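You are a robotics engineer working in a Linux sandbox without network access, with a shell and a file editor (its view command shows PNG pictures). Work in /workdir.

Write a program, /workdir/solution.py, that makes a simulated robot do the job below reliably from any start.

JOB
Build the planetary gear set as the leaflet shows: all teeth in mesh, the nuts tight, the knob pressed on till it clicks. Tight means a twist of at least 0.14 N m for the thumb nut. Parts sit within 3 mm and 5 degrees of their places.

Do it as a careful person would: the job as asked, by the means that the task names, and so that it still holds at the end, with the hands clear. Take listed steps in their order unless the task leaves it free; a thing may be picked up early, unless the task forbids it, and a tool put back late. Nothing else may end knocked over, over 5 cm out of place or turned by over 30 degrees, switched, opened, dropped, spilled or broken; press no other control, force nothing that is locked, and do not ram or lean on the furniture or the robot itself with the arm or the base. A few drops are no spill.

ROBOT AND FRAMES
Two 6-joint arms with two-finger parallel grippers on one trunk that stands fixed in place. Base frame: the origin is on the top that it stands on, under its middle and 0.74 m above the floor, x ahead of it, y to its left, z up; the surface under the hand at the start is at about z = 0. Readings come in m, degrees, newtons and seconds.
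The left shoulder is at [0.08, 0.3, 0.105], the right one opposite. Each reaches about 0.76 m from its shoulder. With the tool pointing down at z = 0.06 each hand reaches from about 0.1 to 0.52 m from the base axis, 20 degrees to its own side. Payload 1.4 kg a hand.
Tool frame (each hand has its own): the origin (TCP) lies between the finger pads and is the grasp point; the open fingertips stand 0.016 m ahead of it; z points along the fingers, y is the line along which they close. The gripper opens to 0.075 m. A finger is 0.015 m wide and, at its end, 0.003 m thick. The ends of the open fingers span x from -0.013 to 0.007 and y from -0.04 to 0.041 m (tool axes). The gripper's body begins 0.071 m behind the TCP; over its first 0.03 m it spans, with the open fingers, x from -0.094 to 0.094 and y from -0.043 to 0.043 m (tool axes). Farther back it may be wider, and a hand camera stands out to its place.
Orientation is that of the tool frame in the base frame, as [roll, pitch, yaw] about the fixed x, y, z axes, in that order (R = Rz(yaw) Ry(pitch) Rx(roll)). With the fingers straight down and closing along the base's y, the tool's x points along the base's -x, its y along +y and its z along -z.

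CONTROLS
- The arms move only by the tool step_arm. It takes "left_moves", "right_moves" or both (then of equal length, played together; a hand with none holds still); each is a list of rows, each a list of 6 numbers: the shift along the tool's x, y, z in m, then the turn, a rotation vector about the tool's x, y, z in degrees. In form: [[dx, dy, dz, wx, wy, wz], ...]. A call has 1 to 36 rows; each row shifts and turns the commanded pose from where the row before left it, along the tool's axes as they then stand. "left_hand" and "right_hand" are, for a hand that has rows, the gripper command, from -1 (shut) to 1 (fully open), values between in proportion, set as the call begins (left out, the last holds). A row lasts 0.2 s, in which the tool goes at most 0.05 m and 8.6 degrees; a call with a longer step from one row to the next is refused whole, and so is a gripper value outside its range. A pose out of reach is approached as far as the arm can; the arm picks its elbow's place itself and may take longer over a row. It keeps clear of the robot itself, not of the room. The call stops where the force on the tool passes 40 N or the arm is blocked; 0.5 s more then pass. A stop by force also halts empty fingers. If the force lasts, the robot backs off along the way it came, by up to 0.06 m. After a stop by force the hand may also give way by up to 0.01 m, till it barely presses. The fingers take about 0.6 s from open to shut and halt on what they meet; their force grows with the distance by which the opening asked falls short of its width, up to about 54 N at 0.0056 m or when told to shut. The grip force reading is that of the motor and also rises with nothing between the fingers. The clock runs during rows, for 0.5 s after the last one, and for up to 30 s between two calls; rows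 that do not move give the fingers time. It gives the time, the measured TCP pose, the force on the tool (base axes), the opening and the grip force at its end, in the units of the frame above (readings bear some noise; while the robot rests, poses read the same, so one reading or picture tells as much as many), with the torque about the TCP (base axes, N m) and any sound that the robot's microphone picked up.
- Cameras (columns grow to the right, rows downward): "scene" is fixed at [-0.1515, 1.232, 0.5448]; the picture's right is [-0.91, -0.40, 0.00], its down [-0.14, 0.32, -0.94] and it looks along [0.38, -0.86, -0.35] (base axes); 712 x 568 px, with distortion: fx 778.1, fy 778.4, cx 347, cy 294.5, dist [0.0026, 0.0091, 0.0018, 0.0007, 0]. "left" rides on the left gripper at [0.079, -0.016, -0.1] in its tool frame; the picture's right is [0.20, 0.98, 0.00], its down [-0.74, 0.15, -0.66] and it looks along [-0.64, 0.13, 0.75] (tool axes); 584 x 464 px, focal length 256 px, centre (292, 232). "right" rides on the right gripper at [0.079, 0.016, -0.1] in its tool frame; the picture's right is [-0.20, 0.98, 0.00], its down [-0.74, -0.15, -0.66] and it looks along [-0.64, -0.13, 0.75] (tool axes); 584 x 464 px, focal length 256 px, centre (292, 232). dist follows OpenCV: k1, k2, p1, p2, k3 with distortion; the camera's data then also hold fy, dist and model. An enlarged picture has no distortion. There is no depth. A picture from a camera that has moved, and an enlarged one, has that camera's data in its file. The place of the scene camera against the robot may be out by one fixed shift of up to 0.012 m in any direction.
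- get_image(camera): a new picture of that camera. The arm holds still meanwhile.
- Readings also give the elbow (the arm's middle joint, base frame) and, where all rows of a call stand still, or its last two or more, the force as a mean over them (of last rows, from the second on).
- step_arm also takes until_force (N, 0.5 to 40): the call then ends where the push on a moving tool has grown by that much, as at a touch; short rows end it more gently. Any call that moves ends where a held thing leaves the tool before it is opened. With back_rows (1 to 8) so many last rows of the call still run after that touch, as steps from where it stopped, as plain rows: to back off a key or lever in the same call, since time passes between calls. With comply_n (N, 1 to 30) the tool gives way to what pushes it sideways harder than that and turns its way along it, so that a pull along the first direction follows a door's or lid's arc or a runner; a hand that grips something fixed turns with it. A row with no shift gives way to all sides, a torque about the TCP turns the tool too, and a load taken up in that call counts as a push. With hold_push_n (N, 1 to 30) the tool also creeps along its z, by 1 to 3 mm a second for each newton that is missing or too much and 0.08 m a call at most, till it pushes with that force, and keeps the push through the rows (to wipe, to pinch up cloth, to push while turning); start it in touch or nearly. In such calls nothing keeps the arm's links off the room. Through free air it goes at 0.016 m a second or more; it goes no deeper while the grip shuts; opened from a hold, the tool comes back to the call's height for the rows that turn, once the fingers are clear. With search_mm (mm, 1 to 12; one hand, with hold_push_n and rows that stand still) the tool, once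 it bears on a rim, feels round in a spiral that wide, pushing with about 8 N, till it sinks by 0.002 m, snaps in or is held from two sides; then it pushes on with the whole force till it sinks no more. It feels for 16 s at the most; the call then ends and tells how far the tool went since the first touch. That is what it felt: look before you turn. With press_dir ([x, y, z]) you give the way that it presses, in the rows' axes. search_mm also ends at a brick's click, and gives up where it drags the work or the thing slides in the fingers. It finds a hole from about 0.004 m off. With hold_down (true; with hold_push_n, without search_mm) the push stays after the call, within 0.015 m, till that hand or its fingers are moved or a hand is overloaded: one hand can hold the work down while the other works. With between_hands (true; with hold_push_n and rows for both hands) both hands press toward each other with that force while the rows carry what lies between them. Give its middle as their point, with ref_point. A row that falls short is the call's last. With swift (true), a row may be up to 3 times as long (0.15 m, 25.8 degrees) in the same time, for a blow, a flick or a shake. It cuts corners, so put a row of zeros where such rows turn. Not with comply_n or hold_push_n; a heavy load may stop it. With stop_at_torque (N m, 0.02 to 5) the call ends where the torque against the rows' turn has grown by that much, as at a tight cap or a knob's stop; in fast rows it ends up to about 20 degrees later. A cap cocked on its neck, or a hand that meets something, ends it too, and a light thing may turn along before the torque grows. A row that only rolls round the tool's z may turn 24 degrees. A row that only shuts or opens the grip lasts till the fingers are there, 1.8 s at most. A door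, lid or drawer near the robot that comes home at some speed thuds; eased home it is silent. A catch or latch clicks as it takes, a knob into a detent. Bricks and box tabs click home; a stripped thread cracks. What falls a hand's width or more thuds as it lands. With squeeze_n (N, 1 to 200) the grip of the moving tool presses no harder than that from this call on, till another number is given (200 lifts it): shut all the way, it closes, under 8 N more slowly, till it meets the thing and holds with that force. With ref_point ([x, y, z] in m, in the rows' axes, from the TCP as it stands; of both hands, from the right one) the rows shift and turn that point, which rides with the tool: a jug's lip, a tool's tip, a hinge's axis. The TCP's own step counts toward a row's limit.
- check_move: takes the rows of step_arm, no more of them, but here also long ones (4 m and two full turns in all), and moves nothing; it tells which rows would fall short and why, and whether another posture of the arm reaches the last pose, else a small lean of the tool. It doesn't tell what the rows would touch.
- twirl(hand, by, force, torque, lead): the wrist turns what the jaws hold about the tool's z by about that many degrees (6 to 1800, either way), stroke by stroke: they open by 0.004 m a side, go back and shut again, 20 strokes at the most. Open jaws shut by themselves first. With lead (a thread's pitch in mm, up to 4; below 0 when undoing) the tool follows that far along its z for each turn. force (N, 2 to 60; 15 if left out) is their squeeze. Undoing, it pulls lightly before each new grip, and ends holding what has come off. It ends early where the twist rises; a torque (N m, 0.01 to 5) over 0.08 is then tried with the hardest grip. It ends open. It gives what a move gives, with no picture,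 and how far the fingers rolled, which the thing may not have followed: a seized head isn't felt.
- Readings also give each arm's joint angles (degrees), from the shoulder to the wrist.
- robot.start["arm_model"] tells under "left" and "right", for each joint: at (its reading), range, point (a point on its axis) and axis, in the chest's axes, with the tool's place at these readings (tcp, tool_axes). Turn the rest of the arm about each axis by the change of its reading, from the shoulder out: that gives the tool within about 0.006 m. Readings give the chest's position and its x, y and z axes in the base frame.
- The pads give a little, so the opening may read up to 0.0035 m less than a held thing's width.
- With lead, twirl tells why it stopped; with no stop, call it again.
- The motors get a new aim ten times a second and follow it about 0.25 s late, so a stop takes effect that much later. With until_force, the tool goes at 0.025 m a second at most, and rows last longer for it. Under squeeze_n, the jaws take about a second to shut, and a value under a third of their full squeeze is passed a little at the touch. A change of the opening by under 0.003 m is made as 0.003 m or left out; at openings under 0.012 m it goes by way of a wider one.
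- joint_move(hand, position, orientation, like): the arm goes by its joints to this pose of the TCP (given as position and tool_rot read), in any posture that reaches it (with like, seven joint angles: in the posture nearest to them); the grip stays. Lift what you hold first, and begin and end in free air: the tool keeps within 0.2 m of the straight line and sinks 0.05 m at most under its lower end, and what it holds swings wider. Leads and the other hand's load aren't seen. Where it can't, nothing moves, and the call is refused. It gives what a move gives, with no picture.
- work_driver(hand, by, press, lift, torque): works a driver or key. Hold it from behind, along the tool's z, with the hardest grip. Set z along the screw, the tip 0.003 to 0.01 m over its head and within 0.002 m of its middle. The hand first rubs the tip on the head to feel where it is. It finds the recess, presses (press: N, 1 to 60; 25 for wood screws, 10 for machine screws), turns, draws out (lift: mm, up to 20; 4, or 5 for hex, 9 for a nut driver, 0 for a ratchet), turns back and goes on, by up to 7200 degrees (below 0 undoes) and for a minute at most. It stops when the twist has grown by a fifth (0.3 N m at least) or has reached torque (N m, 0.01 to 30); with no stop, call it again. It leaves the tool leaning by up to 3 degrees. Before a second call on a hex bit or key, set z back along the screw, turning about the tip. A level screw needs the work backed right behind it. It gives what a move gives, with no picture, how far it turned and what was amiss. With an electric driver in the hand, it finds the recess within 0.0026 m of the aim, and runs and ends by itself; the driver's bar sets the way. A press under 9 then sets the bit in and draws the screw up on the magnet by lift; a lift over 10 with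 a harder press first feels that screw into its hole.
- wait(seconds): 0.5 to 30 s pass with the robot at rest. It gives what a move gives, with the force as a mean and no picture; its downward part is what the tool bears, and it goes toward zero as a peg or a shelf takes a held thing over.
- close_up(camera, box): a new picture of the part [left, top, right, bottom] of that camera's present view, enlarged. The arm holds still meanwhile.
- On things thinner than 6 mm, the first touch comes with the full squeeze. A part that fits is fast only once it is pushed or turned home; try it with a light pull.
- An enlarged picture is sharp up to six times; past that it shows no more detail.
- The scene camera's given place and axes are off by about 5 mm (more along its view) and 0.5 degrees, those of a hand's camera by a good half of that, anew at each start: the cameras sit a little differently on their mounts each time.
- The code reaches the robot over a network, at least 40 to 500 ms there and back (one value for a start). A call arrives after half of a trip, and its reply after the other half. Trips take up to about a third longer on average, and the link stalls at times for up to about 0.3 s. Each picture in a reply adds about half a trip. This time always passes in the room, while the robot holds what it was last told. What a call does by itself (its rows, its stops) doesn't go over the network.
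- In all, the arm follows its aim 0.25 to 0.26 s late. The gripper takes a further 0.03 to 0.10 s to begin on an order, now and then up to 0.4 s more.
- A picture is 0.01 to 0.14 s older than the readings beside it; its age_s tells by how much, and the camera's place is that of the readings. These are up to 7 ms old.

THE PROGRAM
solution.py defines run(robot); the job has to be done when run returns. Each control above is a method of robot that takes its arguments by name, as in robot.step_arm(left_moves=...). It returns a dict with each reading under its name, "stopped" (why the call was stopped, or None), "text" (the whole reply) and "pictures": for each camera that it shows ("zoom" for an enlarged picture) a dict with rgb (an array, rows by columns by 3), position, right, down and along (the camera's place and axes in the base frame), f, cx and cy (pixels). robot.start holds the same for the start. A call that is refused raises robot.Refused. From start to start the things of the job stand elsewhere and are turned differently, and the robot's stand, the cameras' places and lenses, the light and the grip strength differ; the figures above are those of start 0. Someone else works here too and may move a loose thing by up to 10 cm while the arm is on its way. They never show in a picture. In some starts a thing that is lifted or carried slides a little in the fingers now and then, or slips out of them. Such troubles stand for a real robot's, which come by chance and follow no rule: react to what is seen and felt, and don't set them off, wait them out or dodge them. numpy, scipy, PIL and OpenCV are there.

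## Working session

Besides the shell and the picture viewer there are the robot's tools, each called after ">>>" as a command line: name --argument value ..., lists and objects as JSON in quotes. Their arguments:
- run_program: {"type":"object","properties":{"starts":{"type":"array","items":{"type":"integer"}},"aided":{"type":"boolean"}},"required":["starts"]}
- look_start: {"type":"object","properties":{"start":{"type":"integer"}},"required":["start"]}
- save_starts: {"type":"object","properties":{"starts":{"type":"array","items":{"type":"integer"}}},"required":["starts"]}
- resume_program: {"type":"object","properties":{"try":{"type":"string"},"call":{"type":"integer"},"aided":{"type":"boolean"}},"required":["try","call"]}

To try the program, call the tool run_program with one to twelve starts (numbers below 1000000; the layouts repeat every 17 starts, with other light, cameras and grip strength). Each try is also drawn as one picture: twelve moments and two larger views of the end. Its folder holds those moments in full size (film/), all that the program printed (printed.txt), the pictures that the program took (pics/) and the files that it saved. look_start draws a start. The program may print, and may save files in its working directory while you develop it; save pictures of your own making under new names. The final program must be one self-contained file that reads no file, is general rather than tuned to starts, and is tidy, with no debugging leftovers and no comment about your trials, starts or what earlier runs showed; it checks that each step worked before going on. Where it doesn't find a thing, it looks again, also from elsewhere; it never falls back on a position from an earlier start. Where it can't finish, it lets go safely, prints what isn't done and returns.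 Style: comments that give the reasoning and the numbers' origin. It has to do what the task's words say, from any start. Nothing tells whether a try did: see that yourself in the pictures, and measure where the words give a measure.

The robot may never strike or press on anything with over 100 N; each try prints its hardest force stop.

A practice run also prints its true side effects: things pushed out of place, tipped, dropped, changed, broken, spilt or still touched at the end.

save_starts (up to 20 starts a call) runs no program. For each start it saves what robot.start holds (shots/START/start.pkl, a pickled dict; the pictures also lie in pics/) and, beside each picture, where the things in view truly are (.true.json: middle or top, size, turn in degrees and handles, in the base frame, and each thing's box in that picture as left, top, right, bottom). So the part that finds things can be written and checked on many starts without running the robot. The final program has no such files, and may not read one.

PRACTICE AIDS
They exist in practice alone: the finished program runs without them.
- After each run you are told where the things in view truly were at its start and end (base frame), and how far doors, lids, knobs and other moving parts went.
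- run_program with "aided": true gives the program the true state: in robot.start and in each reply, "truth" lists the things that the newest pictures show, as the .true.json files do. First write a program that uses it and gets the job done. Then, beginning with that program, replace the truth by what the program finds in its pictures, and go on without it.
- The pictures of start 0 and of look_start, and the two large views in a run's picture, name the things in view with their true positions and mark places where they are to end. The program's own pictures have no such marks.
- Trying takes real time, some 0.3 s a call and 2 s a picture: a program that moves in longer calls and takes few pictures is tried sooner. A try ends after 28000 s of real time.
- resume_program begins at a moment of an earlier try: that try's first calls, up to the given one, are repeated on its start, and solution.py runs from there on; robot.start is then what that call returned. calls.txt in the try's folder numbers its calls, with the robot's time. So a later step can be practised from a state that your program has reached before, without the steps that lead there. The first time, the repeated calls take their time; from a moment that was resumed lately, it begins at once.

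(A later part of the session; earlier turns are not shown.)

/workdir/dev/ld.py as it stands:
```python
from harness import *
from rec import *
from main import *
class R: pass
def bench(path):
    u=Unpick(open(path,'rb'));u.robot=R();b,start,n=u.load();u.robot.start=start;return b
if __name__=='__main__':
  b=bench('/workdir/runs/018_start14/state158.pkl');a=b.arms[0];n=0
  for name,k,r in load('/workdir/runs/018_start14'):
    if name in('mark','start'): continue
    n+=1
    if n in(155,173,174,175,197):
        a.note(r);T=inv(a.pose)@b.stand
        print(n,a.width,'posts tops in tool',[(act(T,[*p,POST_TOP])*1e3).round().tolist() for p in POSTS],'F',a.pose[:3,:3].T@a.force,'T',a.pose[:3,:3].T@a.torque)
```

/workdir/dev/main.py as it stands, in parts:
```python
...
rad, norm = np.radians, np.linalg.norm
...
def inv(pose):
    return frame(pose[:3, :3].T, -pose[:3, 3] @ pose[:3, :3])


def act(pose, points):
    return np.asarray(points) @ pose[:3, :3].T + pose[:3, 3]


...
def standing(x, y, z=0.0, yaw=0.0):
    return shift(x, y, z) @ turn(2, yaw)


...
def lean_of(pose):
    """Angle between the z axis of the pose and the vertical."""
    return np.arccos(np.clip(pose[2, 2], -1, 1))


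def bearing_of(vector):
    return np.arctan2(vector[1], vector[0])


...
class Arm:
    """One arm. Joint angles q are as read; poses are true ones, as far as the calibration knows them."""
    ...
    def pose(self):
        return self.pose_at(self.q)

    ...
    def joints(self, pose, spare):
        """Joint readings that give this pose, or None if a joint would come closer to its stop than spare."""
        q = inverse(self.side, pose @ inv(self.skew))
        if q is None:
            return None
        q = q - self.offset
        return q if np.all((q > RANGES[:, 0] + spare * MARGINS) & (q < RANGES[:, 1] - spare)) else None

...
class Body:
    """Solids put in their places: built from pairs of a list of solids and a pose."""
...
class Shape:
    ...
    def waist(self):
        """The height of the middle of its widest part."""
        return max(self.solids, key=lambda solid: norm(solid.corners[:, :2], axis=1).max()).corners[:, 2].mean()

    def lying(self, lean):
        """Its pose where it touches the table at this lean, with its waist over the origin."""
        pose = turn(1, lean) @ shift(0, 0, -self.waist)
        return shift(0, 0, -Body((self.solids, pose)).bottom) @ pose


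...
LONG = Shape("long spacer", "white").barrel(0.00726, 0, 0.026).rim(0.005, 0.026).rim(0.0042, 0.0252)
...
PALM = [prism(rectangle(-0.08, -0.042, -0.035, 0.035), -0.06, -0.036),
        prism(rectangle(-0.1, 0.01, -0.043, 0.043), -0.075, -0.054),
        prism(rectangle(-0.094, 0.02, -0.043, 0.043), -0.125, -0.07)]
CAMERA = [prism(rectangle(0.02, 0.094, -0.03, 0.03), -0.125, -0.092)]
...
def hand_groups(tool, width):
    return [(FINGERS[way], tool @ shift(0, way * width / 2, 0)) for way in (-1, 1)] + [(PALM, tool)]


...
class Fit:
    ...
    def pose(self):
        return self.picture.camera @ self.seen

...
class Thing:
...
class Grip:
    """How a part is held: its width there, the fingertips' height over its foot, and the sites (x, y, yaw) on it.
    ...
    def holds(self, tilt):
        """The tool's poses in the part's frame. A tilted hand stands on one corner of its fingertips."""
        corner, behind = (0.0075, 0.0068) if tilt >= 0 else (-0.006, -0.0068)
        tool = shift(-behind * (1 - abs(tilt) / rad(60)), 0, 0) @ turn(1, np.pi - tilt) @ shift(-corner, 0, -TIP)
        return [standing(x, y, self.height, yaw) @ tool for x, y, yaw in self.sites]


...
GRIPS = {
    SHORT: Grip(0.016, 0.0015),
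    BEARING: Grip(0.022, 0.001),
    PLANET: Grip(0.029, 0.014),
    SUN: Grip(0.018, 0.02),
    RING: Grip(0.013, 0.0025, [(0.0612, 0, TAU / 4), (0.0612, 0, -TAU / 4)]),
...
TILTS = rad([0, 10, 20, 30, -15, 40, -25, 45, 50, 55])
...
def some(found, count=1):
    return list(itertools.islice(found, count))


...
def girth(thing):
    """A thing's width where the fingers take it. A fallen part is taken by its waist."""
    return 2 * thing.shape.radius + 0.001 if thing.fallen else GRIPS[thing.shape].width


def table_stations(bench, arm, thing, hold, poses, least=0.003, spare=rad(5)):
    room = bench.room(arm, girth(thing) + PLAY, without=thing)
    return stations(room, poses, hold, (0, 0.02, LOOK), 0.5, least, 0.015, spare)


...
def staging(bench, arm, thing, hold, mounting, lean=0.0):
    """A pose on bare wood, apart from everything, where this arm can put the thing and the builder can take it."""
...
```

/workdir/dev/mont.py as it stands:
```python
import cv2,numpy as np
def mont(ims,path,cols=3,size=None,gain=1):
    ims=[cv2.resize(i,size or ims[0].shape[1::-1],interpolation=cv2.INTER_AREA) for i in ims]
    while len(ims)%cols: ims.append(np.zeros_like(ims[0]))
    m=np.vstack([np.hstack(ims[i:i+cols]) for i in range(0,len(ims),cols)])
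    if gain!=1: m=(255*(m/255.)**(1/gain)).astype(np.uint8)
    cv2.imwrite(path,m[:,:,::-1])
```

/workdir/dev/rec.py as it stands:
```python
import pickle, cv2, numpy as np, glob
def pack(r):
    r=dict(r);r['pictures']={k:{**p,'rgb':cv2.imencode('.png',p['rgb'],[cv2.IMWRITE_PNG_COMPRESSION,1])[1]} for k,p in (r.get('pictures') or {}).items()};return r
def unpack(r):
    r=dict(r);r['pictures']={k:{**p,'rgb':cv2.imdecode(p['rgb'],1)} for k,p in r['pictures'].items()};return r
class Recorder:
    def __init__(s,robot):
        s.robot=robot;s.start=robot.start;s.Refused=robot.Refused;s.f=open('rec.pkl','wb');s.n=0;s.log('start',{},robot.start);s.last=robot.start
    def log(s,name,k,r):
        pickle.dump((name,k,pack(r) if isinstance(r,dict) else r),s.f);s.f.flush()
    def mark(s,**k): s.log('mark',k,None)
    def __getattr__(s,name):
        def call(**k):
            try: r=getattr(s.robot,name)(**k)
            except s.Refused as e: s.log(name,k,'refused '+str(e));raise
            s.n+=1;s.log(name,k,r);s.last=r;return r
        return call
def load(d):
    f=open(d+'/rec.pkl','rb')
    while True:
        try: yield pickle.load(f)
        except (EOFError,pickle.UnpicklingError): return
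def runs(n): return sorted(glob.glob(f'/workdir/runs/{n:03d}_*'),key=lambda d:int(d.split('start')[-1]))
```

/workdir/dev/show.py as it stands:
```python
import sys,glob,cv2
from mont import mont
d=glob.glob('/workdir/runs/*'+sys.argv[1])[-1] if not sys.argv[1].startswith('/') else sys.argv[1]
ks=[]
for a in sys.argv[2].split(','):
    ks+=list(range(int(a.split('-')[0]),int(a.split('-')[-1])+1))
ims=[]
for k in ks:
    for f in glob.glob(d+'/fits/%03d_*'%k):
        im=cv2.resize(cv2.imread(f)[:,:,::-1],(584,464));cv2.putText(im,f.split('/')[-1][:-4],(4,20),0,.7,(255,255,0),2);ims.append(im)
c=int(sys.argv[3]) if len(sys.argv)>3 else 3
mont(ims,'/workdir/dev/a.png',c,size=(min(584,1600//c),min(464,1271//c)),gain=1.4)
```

>>> run_program --starts '[0,1,2,3,4,5,6,7]' --aided true

```text
start 0: the program ran to its end; ended at 432 s after 281 calls; force stops 0; side effects: none; picture: runs/032_start0/film.png
truly, at the start (base frame, m): gear stand middle [0.32, 0.087, 0.038], turned -87.0 degrees; short spacer middle [0.435, 0.359, 0.004], turned -168.0 degrees; sealed bearing middle [0.42, 0.491, 0.004], turned 102.0 degrees; planet gear middle [0.343, 0.309, 0.011], turned -128.0 degrees; sun gear middle [0.254, 0.222, 0.019], turned 26.0 degrees; short spacer middle [0.33, 0.201, 0.004], turned 150.0 degrees; sealed bearing middle [0.203, 0.444, 0.004], turned -86.0 degrees; ring gear middle [0.366, -0.306, 0.009], turned 55.0 degrees; planet gear middle [0.181, 0.219, 0.011], turned -20.0 degrees; short spacer middle [0.401, -0.061, 0.004], turned -57.0 degrees; sealed bearing middle [0.45, 0.271, 0.004], turned 144.0 degrees; planet gear middle [0.455, 0.097, 0.011], turned 20.0 degrees; long spacer middle [0.182, -0.164, 0.013], turned 70.0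 degrees; thumb nut middle [0.449, -0.068, 0.007], turned -129.0 degrees; thumb nut middle [0.468, 0.176, 0.007], turned 72.0 degrees; hand knob middle [0.511, 0.431, 0.021], turned -164.0 degrees
truly, at the end (base frame, m): gear stand middle [0.32, 0.087, 0.038], turned -87.0 degrees; short spacer middle [0.435, 0.359, 0.004], turned -168.0 degrees; sealed bearing middle [0.42, 0.491, 0.004], turned 102.0 degrees; planet gear middle [0.343, 0.309, 0.011], turned -128.0 degrees; sun gear middle [0.254, 0.222, 0.019], turned 26.0 degrees; long spacer middle [0.295, 0.478, 0.013], turned -150.0 degrees; short spacer middle [0.33, 0.201, 0.004], turned 150.0 degrees; sealed bearing middle [0.203, 0.444, 0.004], turned -86.0 degrees; ring gear middle [0.366, -0.306, 0.009], turned 55.0 degrees; planet gear middle [0.181, 0.219, 0.011], turned -20.0 degrees; long spacer middle [0.274, -0.174, 0.013], turned 106.0 degrees; short spacer middle [0.401, -0.061, 0.004], turned -57.0 degrees; sealed bearing middle [0.45, 0.271, 0.004], turned 144.0 degrees; planet gear middle [0.455, 0.097, 0.011], turned 20.0 degrees; carrier plate middle [0.168, 0.018, 0.004], turned 15.0 degrees; thumb nut middle [0.449, -0.068, 0.007], turned -129.0 degrees
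Trying again: the long spacer is not as it was seen
Trying again: the long spacer is not as it was seen
fetched long spacer 5
Trying again: the knob is not as it was seen
fetched knob 3
done
calls 281 real 433 cpu 68

start 1: the program ran to its end; ended at 1070 s after 723 calls; force stops 0; side effects: none; picture: runs/032_start1/film.png
truly, at the start (base frame, m): gear stand middle [0.463, -0.307, 0.038], turned -46.0 degrees; short spacer middle [0.284, 0.039, 0.004], turned 84.0 degrees; sealed bearing middle [0.221, -0.179, 0.004], turned 16.0 degrees; planet gear middle [0.285, -0.241, 0.011], turned -33.0 degrees; sun gear middle [0.298, -0.126, 0.019], turned 164.0 degrees; long spacer middle [0.439, -0.12, 0.013], turned 83.0 degrees; short spacer middle [0.159, -0.271, 0.004], turned -176.0 degrees; sealed bearing middle [0.385, -0.078, 0.004], turned 89.0 degrees; ring gear middle [0.823, -0.399, 0.009], turned -176.0 degrees; planet gear middle [0.366, 0.089, 0.011], turned -140.0 degrees; long spacer middle [0.377, -0.387, 0.013], turned 61.0 degrees; short spacer middle [0.361, -0.253, 0.004], turned -8.0 degrees; sealed bearing middle [0.38, -0.157, 0.004], turned 13.0 degrees; planet gear middle [0.099, -0.134, 0.011], turned -143.0 degrees; long spacer middle [0.685, -0.431, 0.013], turned 170.0 degrees; carrier plate middle [0.287, -0.495, 0.004], turned 143.0 degrees
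truly, at the end (base frame, m): gear stand middle [0.463, -0.307, 0.038], turned -46.0 degrees; short spacer middle [0.284, 0.039, 0.004], turned 84.0 degrees; sealed bearing middle [0.221, -0.179, 0.004], turned 16.0 degrees; planet gear middle [0.285, -0.241, 0.011], turned -33.0 degrees; sun gear middle [0.337, -0.408, 0.019], turned -67.0 degrees; long spacer middle [0.439, -0.12, 0.013], turned 83.0 degrees; short spacer middle [0.159, -0.271, 0.004], turned -176.0 degrees; sealed bearing middle [0.385, -0.078, 0.004], turned 89.0 degrees; ring gear middle [0.823, -0.399, 0.009], turned -176.0 degrees; planet gear middle [0.366, 0.089, 0.011], turned -140.0 degrees; long spacer middle [0.377, -0.387, 0.013], turned 61.0 degrees; short spacer middle [0.361, -0.253, 0.004], turned -8.0 degrees; sealed bearing middle [0.38, -0.157, 0.004], turned 13.0 degrees; planet gear middle [0.099, -0.134, 0.011], turned -143.0 degrees; long spacer middle [0.685, -0.431, 0.013], turned 170.0 degrees; carrier plate middle [0.287, -0.495, 0.004], turned 143.0 degrees
Trying again: the thumb nut is not as it was seen
NOT fetched thumb nut
sun gear the right arm has no free way
Trying again: the sun gear is not as it was seen
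fetched sun gear 3
done
calls 723 real 907 cpu 172

start 2: the program ran to its end; ended at 509 s after 290 calls; force stops 0; side effects: none; picture: runs/032_start2/film.png
truly, at the start (base frame, m): gear stand middle [0.446, -0.383, 0.038], turned -48.0 degrees; short spacer middle [0.331, -0.106, 0.004], turned -27.0 degrees; sealed bearing middle [0.356, -0.507, 0.004], turned -44.0 degrees; planet gear middle [0.12, -0.207, 0.011], turned 122.0 degrees; sun gear middle [0.211, -0.212, 0.019], turned -54.0 degrees; long spacer middle [0.273, -0.46, 0.013], turned -59.0 degrees; short spacer middle [0.377, -0.287, 0.004], turned -77.0 degrees; sealed bearing middle [0.193, -0.123, 0.004], turned -26.0 degrees; ring gear middle [0.615, -0.499, 0.009], turned -44.0 degrees; planet gear middle [0.302, 0.019, 0.011], turned -84.0 degrees; long spacer middle [0.319, -0.438, 0.013], turned 14.0 degrees; short spacer middle [0.558, -0.293, 0.004], turned -21.0 degrees; sealed bearing middle [0.466, -0.212, 0.004], turned -83.0 degrees; planet gear middle [0.304, -0.299, 0.011], turned 65.0 degrees; long spacer middle [0.452, -0.545, 0.013], turned 131.0 degrees; carrier plate middle [0.522, -0.678, 0.004], turned 150.0 degrees
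truly, at the end (base frame, m): gear stand middle [0.446, -0.383, 0.038], turned -48.0 degrees; short spacer middle [0.331, -0.106, 0.004], turned -27.0 degrees; sealed bearing middle [0.356, -0.507, 0.004], turned -44.0 degrees; planet gear middle [0.12, -0.207, 0.011], turned 122.0 degrees; sun gear middle [0.211, -0.212, 0.019], turned -54.0 degrees; long spacer middle [0.287, -0.097, 0.013], turned -42.0 degrees; short spacer middle [0.327, -0.157, 0.004], turned -4.0 degrees; sealed bearing middle [0.193, -0.123, 0.004], turned -26.0 degrees; ring gear middle [0.167, -0.014, 0.009], turned -118.0 degrees; planet gear middle [0.302, 0.019, 0.011], turned -84.0 degrees; long spacer middle [0.319, -0.438, 0.013], turned 14.0 degrees; short spacer middle [0.558, -0.293, 0.004], turned -21.0 degrees; sealed bearing middle [0.466, -0.212, 0.004], turned -83.0 degrees; planet gear middle [0.304, -0.299, 0.011], turned 65.0 degrees; long spacer middle [0.452, -0.545, 0.013], turned 131.0 degrees; carrier plate middle [0.522, -0.678, 0.004], turned 150.0 degrees
fetched short spacer 1
long spacer the right arm has no free way
Trying again: the long spacer is not as it was seen
fetched long spacer 3
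done
calls 290 real 500 cpu 75

start 3: the program ran to its end; ended at 516 s after 304 calls; force stops 0; side effects: none; picture: runs/032_start3/film.png
truly, at the start (base frame, m): gear stand middle [0.336, -0.434, 0.038], turned 64.0 degrees; short spacer middle [0.216, -0.054, 0.004], turned -173.0 degrees; sealed bearing middle [0.272, -0.012, 0.004], turned 36.0 degrees; sun gear middle [0.491, -0.061, 0.019], turned -121.0 degrees; long spacer middle [0.283, -0.208, 0.013], turned 167.0 degrees; short spacer middle [0.37, -0.192, 0.004], turned 2.0 degrees; sealed bearing middle [0.334, -0.268, 0.004], turned 99.0 degrees; ring gear middle [0.426, -0.652, 0.009], turned 161.0 degrees; planet gear middle [0.144, -0.201, 0.011], turned -61.0 degrees; long spacer middle [0.13, -0.454, 0.013], turned 42.0 degrees; short spacer middle [0.304, -0.113, 0.004], turned 111.0 degrees; sealed bearing middle [0.508, 0.017, 0.004], turned -110.0 degrees; planet gear middle [0.42, -0.187, 0.011], turned -84.0 degrees; long spacer middle [0.407, -0.247, 0.013], turned 148.0 degrees; carrier plate middle [0.152, -0.369, 0.004], turned 92.0 degrees; thumb nut middle [0.147, -0.511, 0.007], turned -43.0 degrees
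truly, at the end (base frame, m): 
fetched bearing 1
Trying again: the planet gear is not as it was seen
Trying again: the planet gear is not as it was seen
Trying again: the planet gear is not as it was seen
Trying again: the planet gear is not as it was seen
Trying again: the planet gear is not as it was seen
NOT fetched planet gear
done
calls 304 real 488 cpu 90

start 4: the program ran to its end; ended at 533 s after 311 calls; force stops 0; side effects: none; picture: runs/032_start4/film.png
truly, at the start (base frame, m): gear stand middle [0.324, -0.179, 0.038], turned -45.0 degrees; sealed bearing middle [0.448, -0.065, 0.004], turned 166.0 degrees; planet gear middle [0.16, 0.064, 0.011], turned 100.0 degrees; sun gear middle [0.061, 0.057, 0.019], turned 10.0 degrees; long spacer middle [0.347, 0.017, 0.013], turned -146.0 degrees; short spacer middle [0.155, -0.131, 0.004], turned -97.0 degrees; sealed bearing middle [0.285, -0.047, 0.004], turned -125.0 degrees; ring gear middle [0.703, -0.347, 0.009], turned 22.0 degrees; planet gear middle [0.068, -0.087, 0.011], turned -30.0 degrees; long spacer middle [0.162, -0.028, 0.013], turned -157.0 degrees; short spacer middle [0.239, 0.177, 0.004], turned -124.0 degrees; sealed bearing middle [0.001, -0.118, 0.004], turned -59.0 degrees; planet gear middle [0.142, 0.226, 0.011], turned 171.0 degrees; carrier plate middle [0.47, -0.376, 0.004], turned -114.0 degrees; thumb nut middle [0.465, -0.245, 0.007], turned -127.0 degrees; thumb nut middle [0.421, -0.274, 0.007], turned 113.0 degrees
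truly, at the end (base frame, m): gear stand middle [0.324, -0.179, 0.038], turned -45.0 degrees; sealed bearing middle [0.448, -0.065, 0.004], turned 166.0 degrees; planet gear middle [0.16, 0.064, 0.011], turned 100.0 degrees; sun gear middle [0.061, 0.057, 0.019], turned 10.0 degrees; long spacer middle [0.347, 0.017, 0.013], turned -146.0 degrees; short spacer middle [0.155, -0.131, 0.004], turned -97.0 degrees; sealed bearing middle [0.285, -0.047, 0.004], turned -125.0 degrees; ring gear middle [0.703, -0.347, 0.009], turned 22.0 degrees; planet gear middle [0.068, -0.087, 0.011], turned -30.0 degrees; long spacer middle [0.162, -0.028, 0.013], turned -157.0 degrees; short spacer middle [0.239, 0.177, 0.004], turned -124.0 degrees; sealed bearing middle [0.001, -0.118, 0.004], turned -59.0 degrees; planet gear middle [0.142, 0.226, 0.011], turned 171.0 degrees; long spacer middle [0.239, -0.538, 0.007], turned -1.0 degrees; carrier plate middle [0.47, -0.376, 0.004], turned -114.0 degrees; thumb nut middle [0.465, -0.245, 0.007], turned -127.0 degrees
Trying again: the long spacer is not as it was seen
Trying again: the long spacer is not as it was seen
Trying again: the long spacer is not as it was seen
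Trying again: the long spacer is not as it was seen
NOT fetched long spacer
Trying again: the knob is not as it was seen
fetched knob 3
done
calls 311 real 497 cpu 80

start 5: the program ran to its end; ended at 355 s after 249 calls; force stops 0; side effects: none; picture: runs/032_start5/film.png
truly, at the start (base frame, m): gear stand middle [0.416, -0.268, 0.038], turned -43.0 degrees; short spacer middle [0.484, -0.142, 0.004], turned 146.0 degrees; sealed bearing middle [0.28, -0.15, 0.004], turned 178.0 degrees; planet gear middle [0.133, -0.207, 0.011], turned -112.0 degrees; long spacer middle [0.557, -0.305, 0.013], turned 70.0 degrees; short spacer middle [0.314, -0.077, 0.004], turned -154.0 degrees; sealed bearing middle [0.245, -0.189, 0.004], turned 91.0 degrees; ring gear middle [0.77, -0.479, 0.009], turned 31.0 degrees; planet gear middle [0.321, -0.435, 0.011], turned -2.0 degrees; long spacer middle [0.514, -0.164, 0.013], turned 7.0 degrees; short spacer middle [0.203, -0.325, 0.004], turned -1.0 degrees; sealed bearing middle [0.583, -0.268, 0.004], turned -163.0 degrees; planet gear middle [0.38, -0.11, 0.011], turned 131.0 degrees; long spacer middle [0.387, -0.405, 0.013], turned 150.0 degrees; carrier plate middle [0.643, -0.63, 0.004], turned 88.0 degrees; thumb nut middle [0.713, -0.354, 0.007], turned 166.0 degrees
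truly, at the end (base frame, m): gear stand middle [0.416, -0.268, 0.038], turned -43.0 degrees; short spacer middle [0.484, -0.142, 0.004], turned 146.0 degrees; sealed bearing middle [0.28, -0.15, 0.004], turned 178.0 degrees; planet gear middle [0.133, -0.207, 0.011], turned -112.0 degrees; sun gear middle [0.105, -0.002, 0.019], turned -116.0 degrees; long spacer middle [0.557, -0.305, 0.013], turned 70.0 degrees; short spacer middle [0.314, -0.077, 0.004], turned -154.0 degrees; sealed bearing middle [0.245, -0.189, 0.004], turned 91.0 degrees; ring gear middle [0.77, -0.479, 0.009], turned 31.0 degrees; planet gear middle [0.321, -0.435, 0.011], turned -2.0 degrees; long spacer middle [0.514, -0.164, 0.013], turned 7.0 degrees; short spacer middle [0.203, -0.325, 0.004], turned -1.0 degrees; sealed bearing middle [0.583, -0.268, 0.004], turned -163.0 degrees; planet gear middle [0.38, -0.11, 0.011], turned 131.0 degrees; long spacer middle [0.387, -0.405, 0.013], turned 150.0 degrees; carrier plate middle [0.643, -0.63, 0.004], turned 88.0 degrees
fetched thumb nut 1
Trying again: the sun gear is not as it was seen
fetched sun gear 3
done
calls 249 real 402 cpu 70

start 6: the program ran to its end; ended at 414 s after 290 calls; force stops 0; side effects: none; picture: runs/032_start6/film.png
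truly, at the start (base frame, m): gear stand middle [0.38, -0.3, 0.038], turned -42.0 degrees; sealed bearing middle [0.16, 0.055, 0.004], turned 36.0 degrees; planet gear middle [0.237, -0.084, 0.011], turned -41.0 degrees; sun gear middle [0.22, 0.028, 0.019], turned -48.0 degrees; long spacer middle [0.457, -0.455, 0.013], turned -26.0 degrees; short spacer middle [0.471, -0.407, 0.004], turned -36.0 degrees; sealed bearing middle [0.119, -0.061, 0.004], turned 167.0 degrees; ring gear middle [0.652, -0.437, 0.009], turned -144.0 degrees; planet gear middle [0.217, -0.165, 0.011], turned 30.0 degrees; long spacer middle [0.332, -0.45, 0.013], turned 172.0 degrees; short spacer middle [0.539, -0.397, 0.004], turned -66.0 degrees; sealed bearing middle [0.253, -0.348, 0.004], turned -70.0 degrees; planet gear middle [0.134, -0.368, 0.011], turned 20.0 degrees; long spacer middle [0.451, -0.159, 0.013], turned -155.0 degrees; carrier plate middle [0.416, -0.576, 0.004], turned -178.0 degrees; thumb nut middle [0.503, -0.357, 0.007], turned 124.0 degrees
truly, at the end (base frame, m): gear stand middle [0.38, -0.3, 0.038], turned -42.0 degrees; short spacer middle [0.241, -0.537, 0.004], turned -156.0 degrees; sealed bearing middle [0.16, 0.055, 0.004], turned 36.0 degrees; planet gear middle [0.237, -0.084, 0.011], turned -41.0 degrees; sun gear middle [0.22, 0.028, 0.019], turned -48.0 degrees; long spacer middle [0.457, -0.455, 0.013], turned -26.0 degrees; short spacer middle [0.471, -0.407, 0.004], turned -36.0 degrees; sealed bearing middle [0.119, -0.061, 0.004], turned 167.0 degrees; ring gear middle [0.652, -0.437, 0.009], turned -144.0 degrees; planet gear middle [0.217, -0.165, 0.011], turned 30.0 degrees; long spacer middle [0.319, -0.458, 0.007], turned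 60.0 degrees; short spacer middle [0.539, -0.397, 0.004], turned -66.0 degrees; planet gear middle [0.134, -0.368, 0.011], turned 20.0 degrees; long spacer middle [0.451, -0.159, 0.013], turned -155.0 degrees; carrier plate middle [0.416, -0.576, 0.004], turned -178.0 degrees; thumb nut middle [0.503, -0.357, 0.007], turned 124.0 degrees
fetched short spacer 1
Trying again: the long spacer is not as it was seen
Trying again: the long spacer is not as it was seen
Trying again: the long spacer is not as it was seen
Trying again: the long spacer is not as it was seen
NOT fetched long spacer
done
calls 290 real 419 cpu 72

start 7: the program ran to its end; ended at 298 s after 194 calls; force stops 0; side effects: none; picture: runs/032_start7/film.png
truly, at the start (base frame, m): gear stand middle [0.372, 0.195, 0.038], turned 176.0 degrees; sealed bearing middle [0.188, 0.299, 0.004], turned 151.0 degrees; planet gear middle [0.385, 0.343, 0.011], turned -97.0 degrees; sun gear middle [0.423, 0.595, 0.019], turned -83.0 degrees; long spacer middle [0.281, 0.048, 0.013], turned 82.0 degrees; short spacer middle [0.151, 0.169, 0.004], turned -89.0 degrees; sealed bearing middle [0.213, 0.423, 0.004], turned -107.0 degrees; ring gear middle [0.408, -0.209, 0.009], turned 14.0 degrees; planet gear middle [0.128, 0.454, 0.011], turned -156.0 degrees; short spacer middle [0.312, 0.538, 0.004], turned 98.0 degrees; sealed bearing middle [0.437, 0.479, 0.004], turned 30.0 degrees; planet gear middle [0.268, 0.335, 0.011], turned 108.0 degrees; long spacer middle [0.487, -0.038, 0.013], turned -114.0 degrees; carrier plate middle [0.354, 0.025, 0.004], turned -97.0 degrees; thumb nut middle [0.225, 0.164, 0.007], turned 73.0 degrees; thumb nut middle [0.231, 0.226, 0.007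], turned 65.0 degrees
truly, at the end (base frame, m): gear stand middle [0.372, 0.195, 0.038], turned 176.0 degrees; sealed bearing middle [0.262, 0.529, 0.004], turned 175.0 degrees; planet gear middle [0.385, 0.343, 0.011], turned -97.0 degrees; sun gear middle [0.423, 0.595, 0.019], turned -83.0 degrees; long spacer middle [0.281, 0.048, 0.013], turned 82.0 degrees; short spacer middle [0.151, 0.169, 0.004], turned -89.0 degrees; sealed bearing middle [0.213, 0.423, 0.004], turned -107.0 degrees; ring gear middle [0.408, -0.209, 0.009], turned 14.0 degrees; planet gear middle [0.199, 0.477, 0.011], turned -159.0 degrees; short spacer middle [0.312, 0.538, 0.004], turned 98.0 degrees; sealed bearing middle [0.437, 0.479, 0.004], turned 30.0 degrees; planet gear middle [0.268, 0.335, 0.011], turned 108.0 degrees; long spacer middle [0.487, -0.038, 0.013], turned -114.0 degrees; carrier plate middle [0.354, 0.025, 0.004], turned -97.0 degrees; thumb nut middle [0.225, 0.164, 0.007], turned 73.0 degrees; thumb nut middle [0.231, 0.226, 0.007], turned 65.0 degrees
fetched bearing 1
topple planet gear Trouble('the planet gear is not as it was seen')
done
calls 194 real 334 cpu 62
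```

```bash
cd /workdir/runs; for s in 1 3 4 6; do echo "--- $s"; awk '/######## fetch fallen/{p=1} p' 032_start$s/log.txt | grep -v '  sink\|things\|at grasp\| look ' | cut -c1-150 | head -34; done
```

```text
--- 1
156 ######## fetch fallen thumb nut [ 400. -500.]
654 ==== pick thumb nut right [ 387.8 -473.4] r 0.371 tilt 0
656 sight thumb nut [-1.1  2.5  0.7] z 0.708 q0.18 n216 #66
657 sight thumb nut [-0.8  2.4  0.1] z 0.11 q0.25 n215 #67
658 TROUBLE the thumb nut is not as it was seen
658 ==== pick sun gear right [ 295.  -133.3] r 0.288 tilt 25
660 sight sun gear [-4.8  0.1  1.9] z 1.9 q0.84 n288 #68
662 sight sun gear [-0.1  0.2  0.5] z 2.41 q0.83 n279 #69
667 closed 16.5 [-0.1  0.  -0.1] [-0.4  0.1  0.2]
669 held sun gear [-1.2 -0.2 -0.1] lean 1.02 slid 0.846 [-1.2 -0.2 -0. ] 1.03 q0.85 n213 #70
675 fallen sun gear #71
681 ######## fetch fallen sun gear [ 360. -620.]
681 ==== pick sun gear right [ 342.6 -610.5] r 0.42 tilt 0
683 sight sun gear [ 6.8 11.8 -3.3] z -3.25 q0.16 n275 #74
684 sight sun gear [-7.5 18.6 -1.3] z -1.3 q0.17 n277 #75
685 TROUBLE the sun gear is not as it was seen
685 ==== stand up sun gear [114.5  41.9  40. ]
685 ==== pick sun gear right [ 350.2 -614.8] r 0.428 tilt 40
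687 sight sun gear [ 2.4 -1.1  1. ] z 20.5 q0.83 n243 #76
689 sight sun gear [ 0.2  0.5 -0.1] z 20.5 q0.87 n244 #77
694 closed 33.4 [0.3 0.  1.1] [ 0.6 -0.5  0.1]
696 held sun gear [ 0.6 -0.3 -0.4] lean 114 slid 0.843 [ 0.6 -0.2 -0.4] 114 q0.84 n230 #78
696 ==== put down sun gear [ 319.  -416.1   11. ]
698 held sun gear [ 0.1 -0.  -0.1] lean 41.7 slid 0.9 [ 0.1 -0.  -0.1] 41.7 q0.90 n230 #79
705 ==== pick sun gear right [ 320.7 -418.3] r 0.286 tilt 0
707 sight sun gear [ 1.2 -2.1 -0.8] z -0.808 q0.87 n265 #80
709 sight sun gear [-0.2 -0.1  0.1] z -0.693 q0.85 n253 #81
711 closed 16.5 [ 0.2 -0.4 -0.2] [-1.   0.9  0.2]
713 held sun gear [ 0.5 -0.2  0.1] lean 0.691 slid 0.82 [ 0.5 -0.2  0.1] 0.697 q0.82 n194 #82
714 ==== put down sun gear [ 320. -420.    0.]
716 held sun gear [-0. -0.  0.] lean 0.491 slid 0.773 [-0.  -0.   0.1] 0.486 q0.77 n194 #83
723 checkpoint 723
--- 3
165 ######## fetch fallen bearing [400. -60.]
165 ==== pick bearing right [374.2 -67.4] r 0.391 tilt 0
167 sight bearing [-1.2 -0.9 -0.4] z -0.376 q0.92 n178 #24
169 sight bearing [0.3 0.4 0. ] z -0.353 q0.78 n178 #25
172 closed 20.5 [0.  0.1 0.6] [-1.6 -0.9  0.5]
174 held bearing [ 0.4 -0.2 -0.2] lean 1.69 slid 0.713 [ 0.4 -0.2 -0.2] 1.96 q0.73 n150 #26
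175 ==== put down bearing [260. -80.   0.]
177 held bearing [ 0.1  0.1 -0.1] lean 0.223 slid 0.832 [ 0.1  0.1 -0.1] 0.287 q0.85 n152 #27
183 ==== pick planet gear right [ 160.5 -195.6] r 0.145 tilt 25
185 sight planet gear [-3.  -0.3  1.8] z 1.79 q0.88 n328 #28
187 sight planet gear [ 0.1  0.5 -0.1] z 1.68 q0.84 n315 #29
191 closed 27.5 [ 0.6  0.6 -0.3] [-0.8 -0.1 -0.1]
193 held planet gear [-0.7 -0.1  0.8] lean 0.718 slid 0.859 [-0.7 -0.1  0.9] 0.756 q0.88 n256 #30
200 fallen planet gear #31
202 fallen planet gear #32
208 ######## fetch fallen planet gear [420. -80.]
208 ==== pick planet gear right [ 394.  -103.6] r 0.387 tilt 0
210 sight planet gear [-0.2 -5.1 -0.4] z -0.379 q0.27 n324 #35
211 sight planet gear [ 0.1 -5.  -0.8] z -0.816 q0.38 n324 #36
212 TROUBLE the planet gear is not as it was seen
213 ==== stand up planet gear [179.5  90.   50. ]
213 ==== pick planet gear right [ 389.  -108.9] r 0.38 tilt 50
215 sight planet gear [0.8 1.9 1.3] z 23.9 q0.66 n246 #37
217 sight planet gear [ 0.5 -0.2 -0.3] z 23.6 q0.61 n227 #38
220 closed 45.5 [ 0.5  1.1 -0.1] [-0.1  0.1  0.5]
222 held planet gear [ 0.4  0.  -0.5] lean 180 slid 0.631 [ 0.4  0.  -0.5] 180 q0.63 n233 #39
222 ==== put down planet gear [143.  -25.2  22.4]
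224 held planet gear [ 0.1 -0.  -0.1] lean 90.2 slid 0.608 [ 0.1 -0.  -0.1] 90.2 q0.61 n232 #40
230 ==== pick planet gear right [145.5 -23.4] r 0.29 tilt 0
232 sight planet gear [-4.7 16.2  1.5] z 1.53 q0.04 n316 #41
233 sight planet gear [-14.1  38.1  -4.1] z -4.08 q0.13 n289 #42
240 TROUBLE the planet gear is not as it was seen
240 ==== pick planet gear right [124.8  33.3] r 0.34 tilt 0
242 sight planet gear [ 1.8  0.7 -2.2] z -2.16 q0.26 n322 #45
--- 4
153 ######## fetch fallen long spacer [ 340. -460.]
153 ==== pick long spacer right [ 337.  -463.5] r 0.322 tilt 0
155 sight long spacer [-10.7   3.3  -1. ] z -0.996 q0.18 n113 #24
156 sight long spacer [-21.5   6.6  -2.2] z -2.18 q0.11 n114 #25
157 TROUBLE the long spacer is not as it was seen
157 ==== stand up long spacer [90.6 90.   0. ]
157 ==== pick long spacer right [ 325.1 -461.4] r 0.31 tilt 0
159 sight long spacer [0.7 1.2 0.6] z 8.94 q0.96 n89 #26
161 sight long spacer [ 0.4  0.3 -0.7] z 8.25 q0.87 n89 #27
166 closed 13.7 [-0.1  0.2  0.2] [-1.   0.3  0.7]
168 held long spacer [-0.5 -0.2  1. ] lean 89.7 slid 0.879 [-0.3 -0.3  0.3] 91.1 q0.69 n58 #28
168 ==== put down long spacer [ 270.8 -490.8    7.3]
170 held long spacer [ 0.1 -0.  -0.2] lean 89.9 slid 0.82 [-0.4 -0.3  1.1] 87.7 q0.78 n58 #29
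176 ==== pick long spacer right [ 271.7 -490.2] r 0.285 tilt 0
178 sight long spacer [ 9.2 -9.7  2.8] z 2.81 q0.27 n114 #30
179 sight long spacer [ 10.4 -10.8  -2.8] z -2.85 q0.39 n113 #31
180 TROUBLE the long spacer is not as it was seen
180 ==== stand up long spacer [89.4 90.  10. ]
180 ==== pick long spacer right [ 271.2 -490.7] r 0.285 tilt 10
182 sight long spacer [-0.2 -1.8 -1. ] z 7.61 q0.81 n89 #32
184 sight long spacer [0.4 0.6 0.3] z 7.92 q0.89 n89 #33
186 closed 13.3 [-1.1 -0.2  0.2] [-1.5  0.4  1.6]
188 held long spacer [-0.2 -0.5  0. ] lean 89.5 slid 0.875 [ 0.6 -0.2 -1.8] 91.5 q0.88 n58 #34
188 ==== put down long spacer [ 230.8 -549.2    7.3]
190 held long spacer [ 0.7  0.3 -1.6] lean 92.1 slid 1 [ 0.9  0.3 -1.9] 92.3 q0.96 n56 #35
196 ==== pick long spacer right [ 231.4 -551.7] r 0.305 tilt 0
198 sight long spacer [ 0.3  7.8 -1.1] z -1.11 q0.16 n114 #36
199 sight long spacer [14.1 18.2 -2.6] z -2.55 q0.16 n113 #37
200 TROUBLE the long spacer is not as it was seen
200 ==== stand up long spacer [87.5 90.   0. ]
200 ==== pick long spacer right [ 246.4 -533.5] r 0.299 tilt 0
202 sight long spacer [ 1.8  1.3 -0.2] z 9.21 q0.88 n115 #38
204 sight long spacer [-0.7 -0.7 -0.2] z 9.05 q0.80 n115 #39
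209 closed 13.3 [ 2.  -1.9  1.1] [-1.   0.9  3.6]
--- 6
158 ######## fetch fallen short spacer [ 260. -480.]
158 ==== pick short spacer right [ 188.  -466.6] r 0.21 tilt 0
160 sight short spacer [0.5 0.3 1.1] z 1.06 q0.89 n104 #24
162 sight short spacer [ 0.2 -0.2 -0.1] z 0.972 q0.63 n104 #25
164 closed 14.3 [-0.4 -0.2 -0.1] [ 0.3 -0.7  1.6]
166 held short spacer [-0.9 -0.2  0.5] lean 1.21 slid 0.614 [-0.9 -0.3  0.6] 1.98 q0.60 n70 #26
167 ==== put down short spacer [ 240.  -540.    -0.1]
169 held short spacer [-0.   0.   0.1] lean 0.165 slid 0.643 [-0.  -0.   0.1] 0.767 q0.63 n70 #27
175 ==== pick long spacer right [ 332.5 -451.7] r 0.312 tilt 25
177 sight long spacer [-1.4  2.8  2.2] z 2.2 q0.89 n109 #28
179 sight long spacer [ 0.4 -0.5 -0.1] z 2.14 q0.80 n111 #29
184 closed 13.3 [-0.3  0.1 -0.8] [-0.2  0.5 -0. ]
186 held long spacer [-1.2 -0.4 -0.2] lean 0.916 slid 0.848 [-2.3 -0.7  1.7] 1.34 q0.81 n77 #30
193 fallen long spacer #31
195 fallen long spacer #32
201 ######## fetch fallen long spacer [ 300. -580.]
201 ==== pick long spacer right [ 289.4 -589.2] r 0.369 tilt 0
203 sight long spacer [ 0.9 -0.2  2.9] z 2.88 q0.28 n114 #35
204 sight long spacer [ 2.3 -1.7 -0.8] z -0.764 q0.31 n114 #36
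205 TROUBLE the long spacer is not as it was seen
205 ==== stand up long spacer [89.8 90.   0. ]
205 ==== pick long spacer right [ 281.2 -580.7] r 0.357 tilt 8.54e-07
207 sight long spacer [ 0.4 -0.  -0.2] z 9.45 q0.80 n89 #37
209 sight long spacer [ 0.  -0.2  0.1] z 9.6 q0.83 n88 #38
214 closed 13.7 [-0.4 -1.6  0.4] [-0.6  0.3  2. ]
216 held long spacer [-1.  -0.4  1. ] lean 90.8 slid 0.814 [-1.1 -0.4  1.2] 90.7 q0.83 n58 #39
216 ==== put down long spacer [ 270.8 -490.8    7.3]
218 held long spacer [-0. -0.  0.] lean 90.1 slid 0.814 [-0. -0.  0.] 90.1 q0.78 n59 #40
224 ==== pick long spacer right [ 271.8 -491.4] r 0.286 tilt 0
226 sight long spacer [ 7.4 -6.8  1.5] z 1.54 q0.31 n114 #41
227 sight long spacer [ 7.2 -6.3  5.8] z 5.8 q0.23 n114 #42
228 TROUBLE the long spacer is not as it was seen
228 ==== stand up long spacer [89.8 90.  10. ]
228 ==== pick long spacer right [ 270.9 -490. ] r 0.284 tilt 10
```

```bash
cd /workdir/dev; grep -h 'stand up' ../runs/032_start[025]/log.txt; cat > t.py <<'E'
from ld import *
import glob
for s in (4,6):
    b=bench(sorted(glob.glob('/workdir/runs/032_start%d/state*.pkl'%s))[-1]);arm=b.builder
    Arm.permits=lambda *a:True
    th=[t for t in b.loose if t.shape is LONG and t.fallen][0];print(th.place,np.degrees(bearing_of(th.pose[:2,2])),np.degrees(bearing_of(th.place-arm.base)))
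    shape=LONG;lean=lean_of(th.pose);waist=act(th.pose,(0,0,shape.waist));lying=shape.lying(lean);tipping=np.arctan2(norm(shape.solids[0].corners[0,:2]),shape.waist)
    grip = Grip(girth(th), max(0.001, act(lying, (0, 0, shape.waist))[2] - 0.008), [(0, 0, 0), (0, 0, np.pi)])
    for flip in(0,np.pi):
      poses=[standing(*waist[:2],0,bearing_of(th.pose[:2,2])+flip)@lying]
      for goal in [0,.3*tipping,.6*tipping]:
        for tilt in [*TILTS,rad(-30),rad(-35)]:
            for k,hold in enumerate(inv(lying)@h for h in grip.holds(tilt)):
                tool=shape.lying(goal)@hold;a,c=Body(*hand_groups(tool,grip.width)).bottom,Body((PALM+CAMERA,tool)).bottom
                if c>-.005:
                    st=some(table_stations(b,arm,th,hold,poses));q=arm.joints(poses[0]@hold,-1)
                    print(' flip %d goal %.0f tilt %.0f site %d hand %.1f palm %.1f'%(flip,np.degrees(goal),np.degrees(tilt),k,a*1e3,c*1e3),'station',bool(st),q is not None and np.degrees(q).round(),'staging',bool(st) and staging(b,arm,th,hold,[(0.,GRIPS[LONG].holds(0.))],goal) is not None)
E
python3 t.py; python3 show.py 032_start1 24-29,66,67 4; grep -n 'fallen\|things' ../runs/032_start1/log.txt | cut -c1-700 | sed -n 3,6p
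```

```text
156 ==== stand up long spacer [89.7 90.   0. ]
179 ==== stand up long spacer [90.   8.8 50. ]
245 ==== stand up knob [66.8  0.  30. ]
255 ==== stand up long spacer [90.5  8.8 50. ]
207 ==== stand up sun gear [115.   41.9  40. ]
26:148 fallen thumb nut #20
27:150 fallen thumb nut #21
30:156 things [('beari', [385, -89], 5.04), ('long ', [438, -133], 3.9), ('beari', [217, -184], 4.78), ('beari', [377, -168], 5.11), ('knob', [229, -81], 4.47), ('plane', [371, 81], 4.69), ('sun g', [295, -134], 4.34), ('long ', [365, -401], 4.72), ('short', [287, 33], 5.6), ('plane', [94, -133], 3.13), ('short', [151, -274], 9.31), ('plane', [278, -249], 4.16), ('thumb', [588, -240], 1.96), ('short', [354, -264], 3.51), ('thumb', [601, -353], 1.5), ('carri', [274, -500], 2.55), ('ring ', [809, -427], 0.94), ('long ', [671, -456], 0.42), ('long ', [632, 37], 0.17), ('beari', [747, -741], 0.05), ('beari', [389, -473], 0.82)]
31:156 ######## fetch fallen thumb nut [ 400. -500.]Traceback (most recent call last):
  File "/workdir/dev/t.py", line 6, in <module>
    th=[t for t in b.loose if t.shape is LONG and t.fallen][0];print(th.place,np.degrees(bearing_of(th.pose[:2,2])),np.degrees(bearing_of(th.place-arm.base)))
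       ~~~~~~~~~~~~~~~~~~~~~~~~~~~~~~~~~~~~~~~~~~~~~~~~~~~~^^^
IndexError: list index out of range
```

View /workdir/dev/a.png

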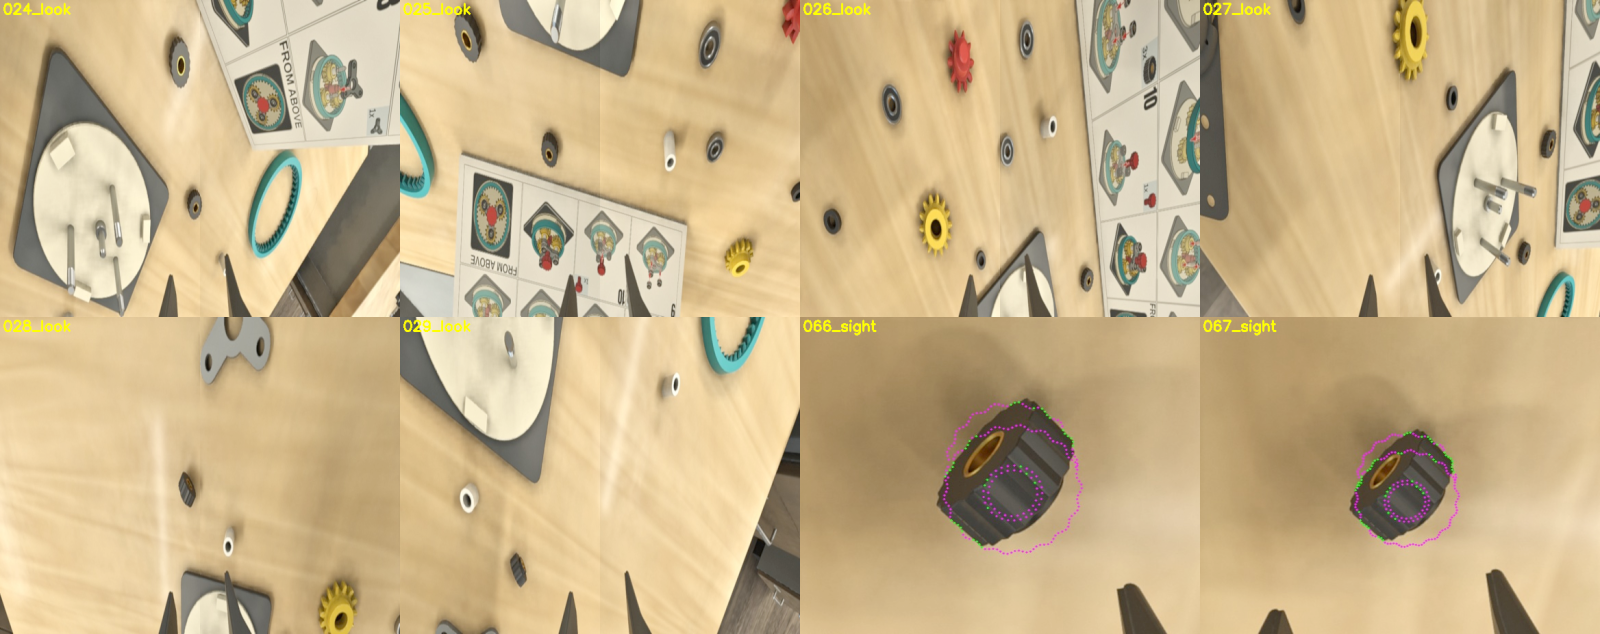

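```bash
cd /workdir/dev; cat > t.py <<'E'
from ld import *
import glob
for s in (6,):
    b=bench(sorted(glob.glob('/workdir/runs/032_start%d/state*.pkl'%s))[-1]);arm=b.builder
    Arm.permits=lambda *a:True
    b.loose=[t for t in b.loose if norm(t.place-(.319,-.458))>.03]
    shape=LONG;lean=rad(90);lying=shape.lying(lean);tipping=np.arctan2(norm(shape.solids[0].corners[0,:2]),shape.waist)
    th=Thing(LONG,standing(.271,-.491)@lying);waist=np.array([.271,-.491]);be=bearing_of(waist-arm.base)
    grip = Grip(girth(th), max(0.001, act(lying, (0, 0, shape.waist))[2] - 0.008), [(0, 0, 0), (0, 0, np.pi)])
    for goal in [0,.3*tipping,.6*tipping]:
        for tilt in [*TILTS,rad(-30),rad(-35)]:
            for k,hold in enumerate(inv(lying)@h for h in grip.holds(tilt)):
                tool=shape.lying(goal)@hold;a,c=Body(*hand_groups(tool,grip.width)).bottom,Body((PALM+CAMERA,tool)).bottom
                if c>.004:
                    st=[int(bool(some(table_stations(b,arm,th,hold,[standing(*waist,0,be+h)@lying])))) for h in rad(np.arange(0,360,30))]
                    print('goal %.0f tilt %.0f site %d hand %.1f palm %.1f'%(np.degrees(goal),np.degrees(tilt),k,a*1e3,c*1e3),'station',st,'staging',staging(b,arm,th,hold,[(0.,GRIPS[LONG].holds(0.))],goal) is not None)
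E
python3 t.py
```

```text
goal 0 tilt 55 site 1 hand 5.8 palm 6.0 station [0, 0, 0, 0, 0, 0, 0, 0, 0, 0, 0, 0] staging False
goal 9 tilt 45 site 1 hand 4.9 palm 4.9 station [0, 0, 0, 0, 0, 1, 1, 1, 1, 0, 0, 0] staging False
goal 9 tilt 50 site 1 hand 7.1 palm 13.2 station [0, 0, 0, 0, 0, 0, 1, 1, 1, 0, 0, 0] staging True
goal 9 tilt 55 site 1 hand 7.6 palm 21.5 station [0, 0, 0, 0, 0, 0, 0, 0, 0, 0, 0, 0] staging True
goal 9 tilt -30 site 0 hand 5.8 palm 6.0 station [0, 0, 0, 1, 1, 0, 0, 0, 1, 1, 0, 0] staging False
goal 9 tilt -35 site 0 hand 6.0 palm 18.3 station [0, 0, 0, 0, 0, 0, 0, 0, 0, 0, 0, 0] staging True
goal 18 tilt 40 site 1 hand 7.6 palm 11.7 station [0, 0, 0, 0, 1, 1, 1, 1, 1, 1, 0, 0] staging True
goal 18 tilt -25 site 0 hand 6.5 palm 15.7 station [0, 0, 1, 1, 1, 0, 0, 0, 1, 1, 1, 0] staging True
goal 18 tilt 45 site 1 hand 8.1 palm 20.1 station [0, 0, 0, 0, 0, 1, 1, 1, 1, 0, 0, 0] staging True
goal 18 tilt 50 site 1 hand 8.6 palm 28.4 station [0, 0, 0, 0, 0, 0, 1, 1, 1, 0, 0, 0] staging True
goal 18 tilt 55 site 1 hand 9.2 palm 36.5 station [0, 0, 0, 0, 0, 0, 0, 0, 0, 0, 0, 0] staging True
goal 18 tilt -30 site 0 hand 6.8 palm 28.0 station [0, 0, 0, 1, 1, 0, 0, 0, 1, 1, 0, 0] staging True
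goal 18 tilt -35 site 0 hand 7.2 palm 40.2 station [0, 0, 0, 0, 0, 0, 0, 0, 0, 0, 0, 0] staging True
```

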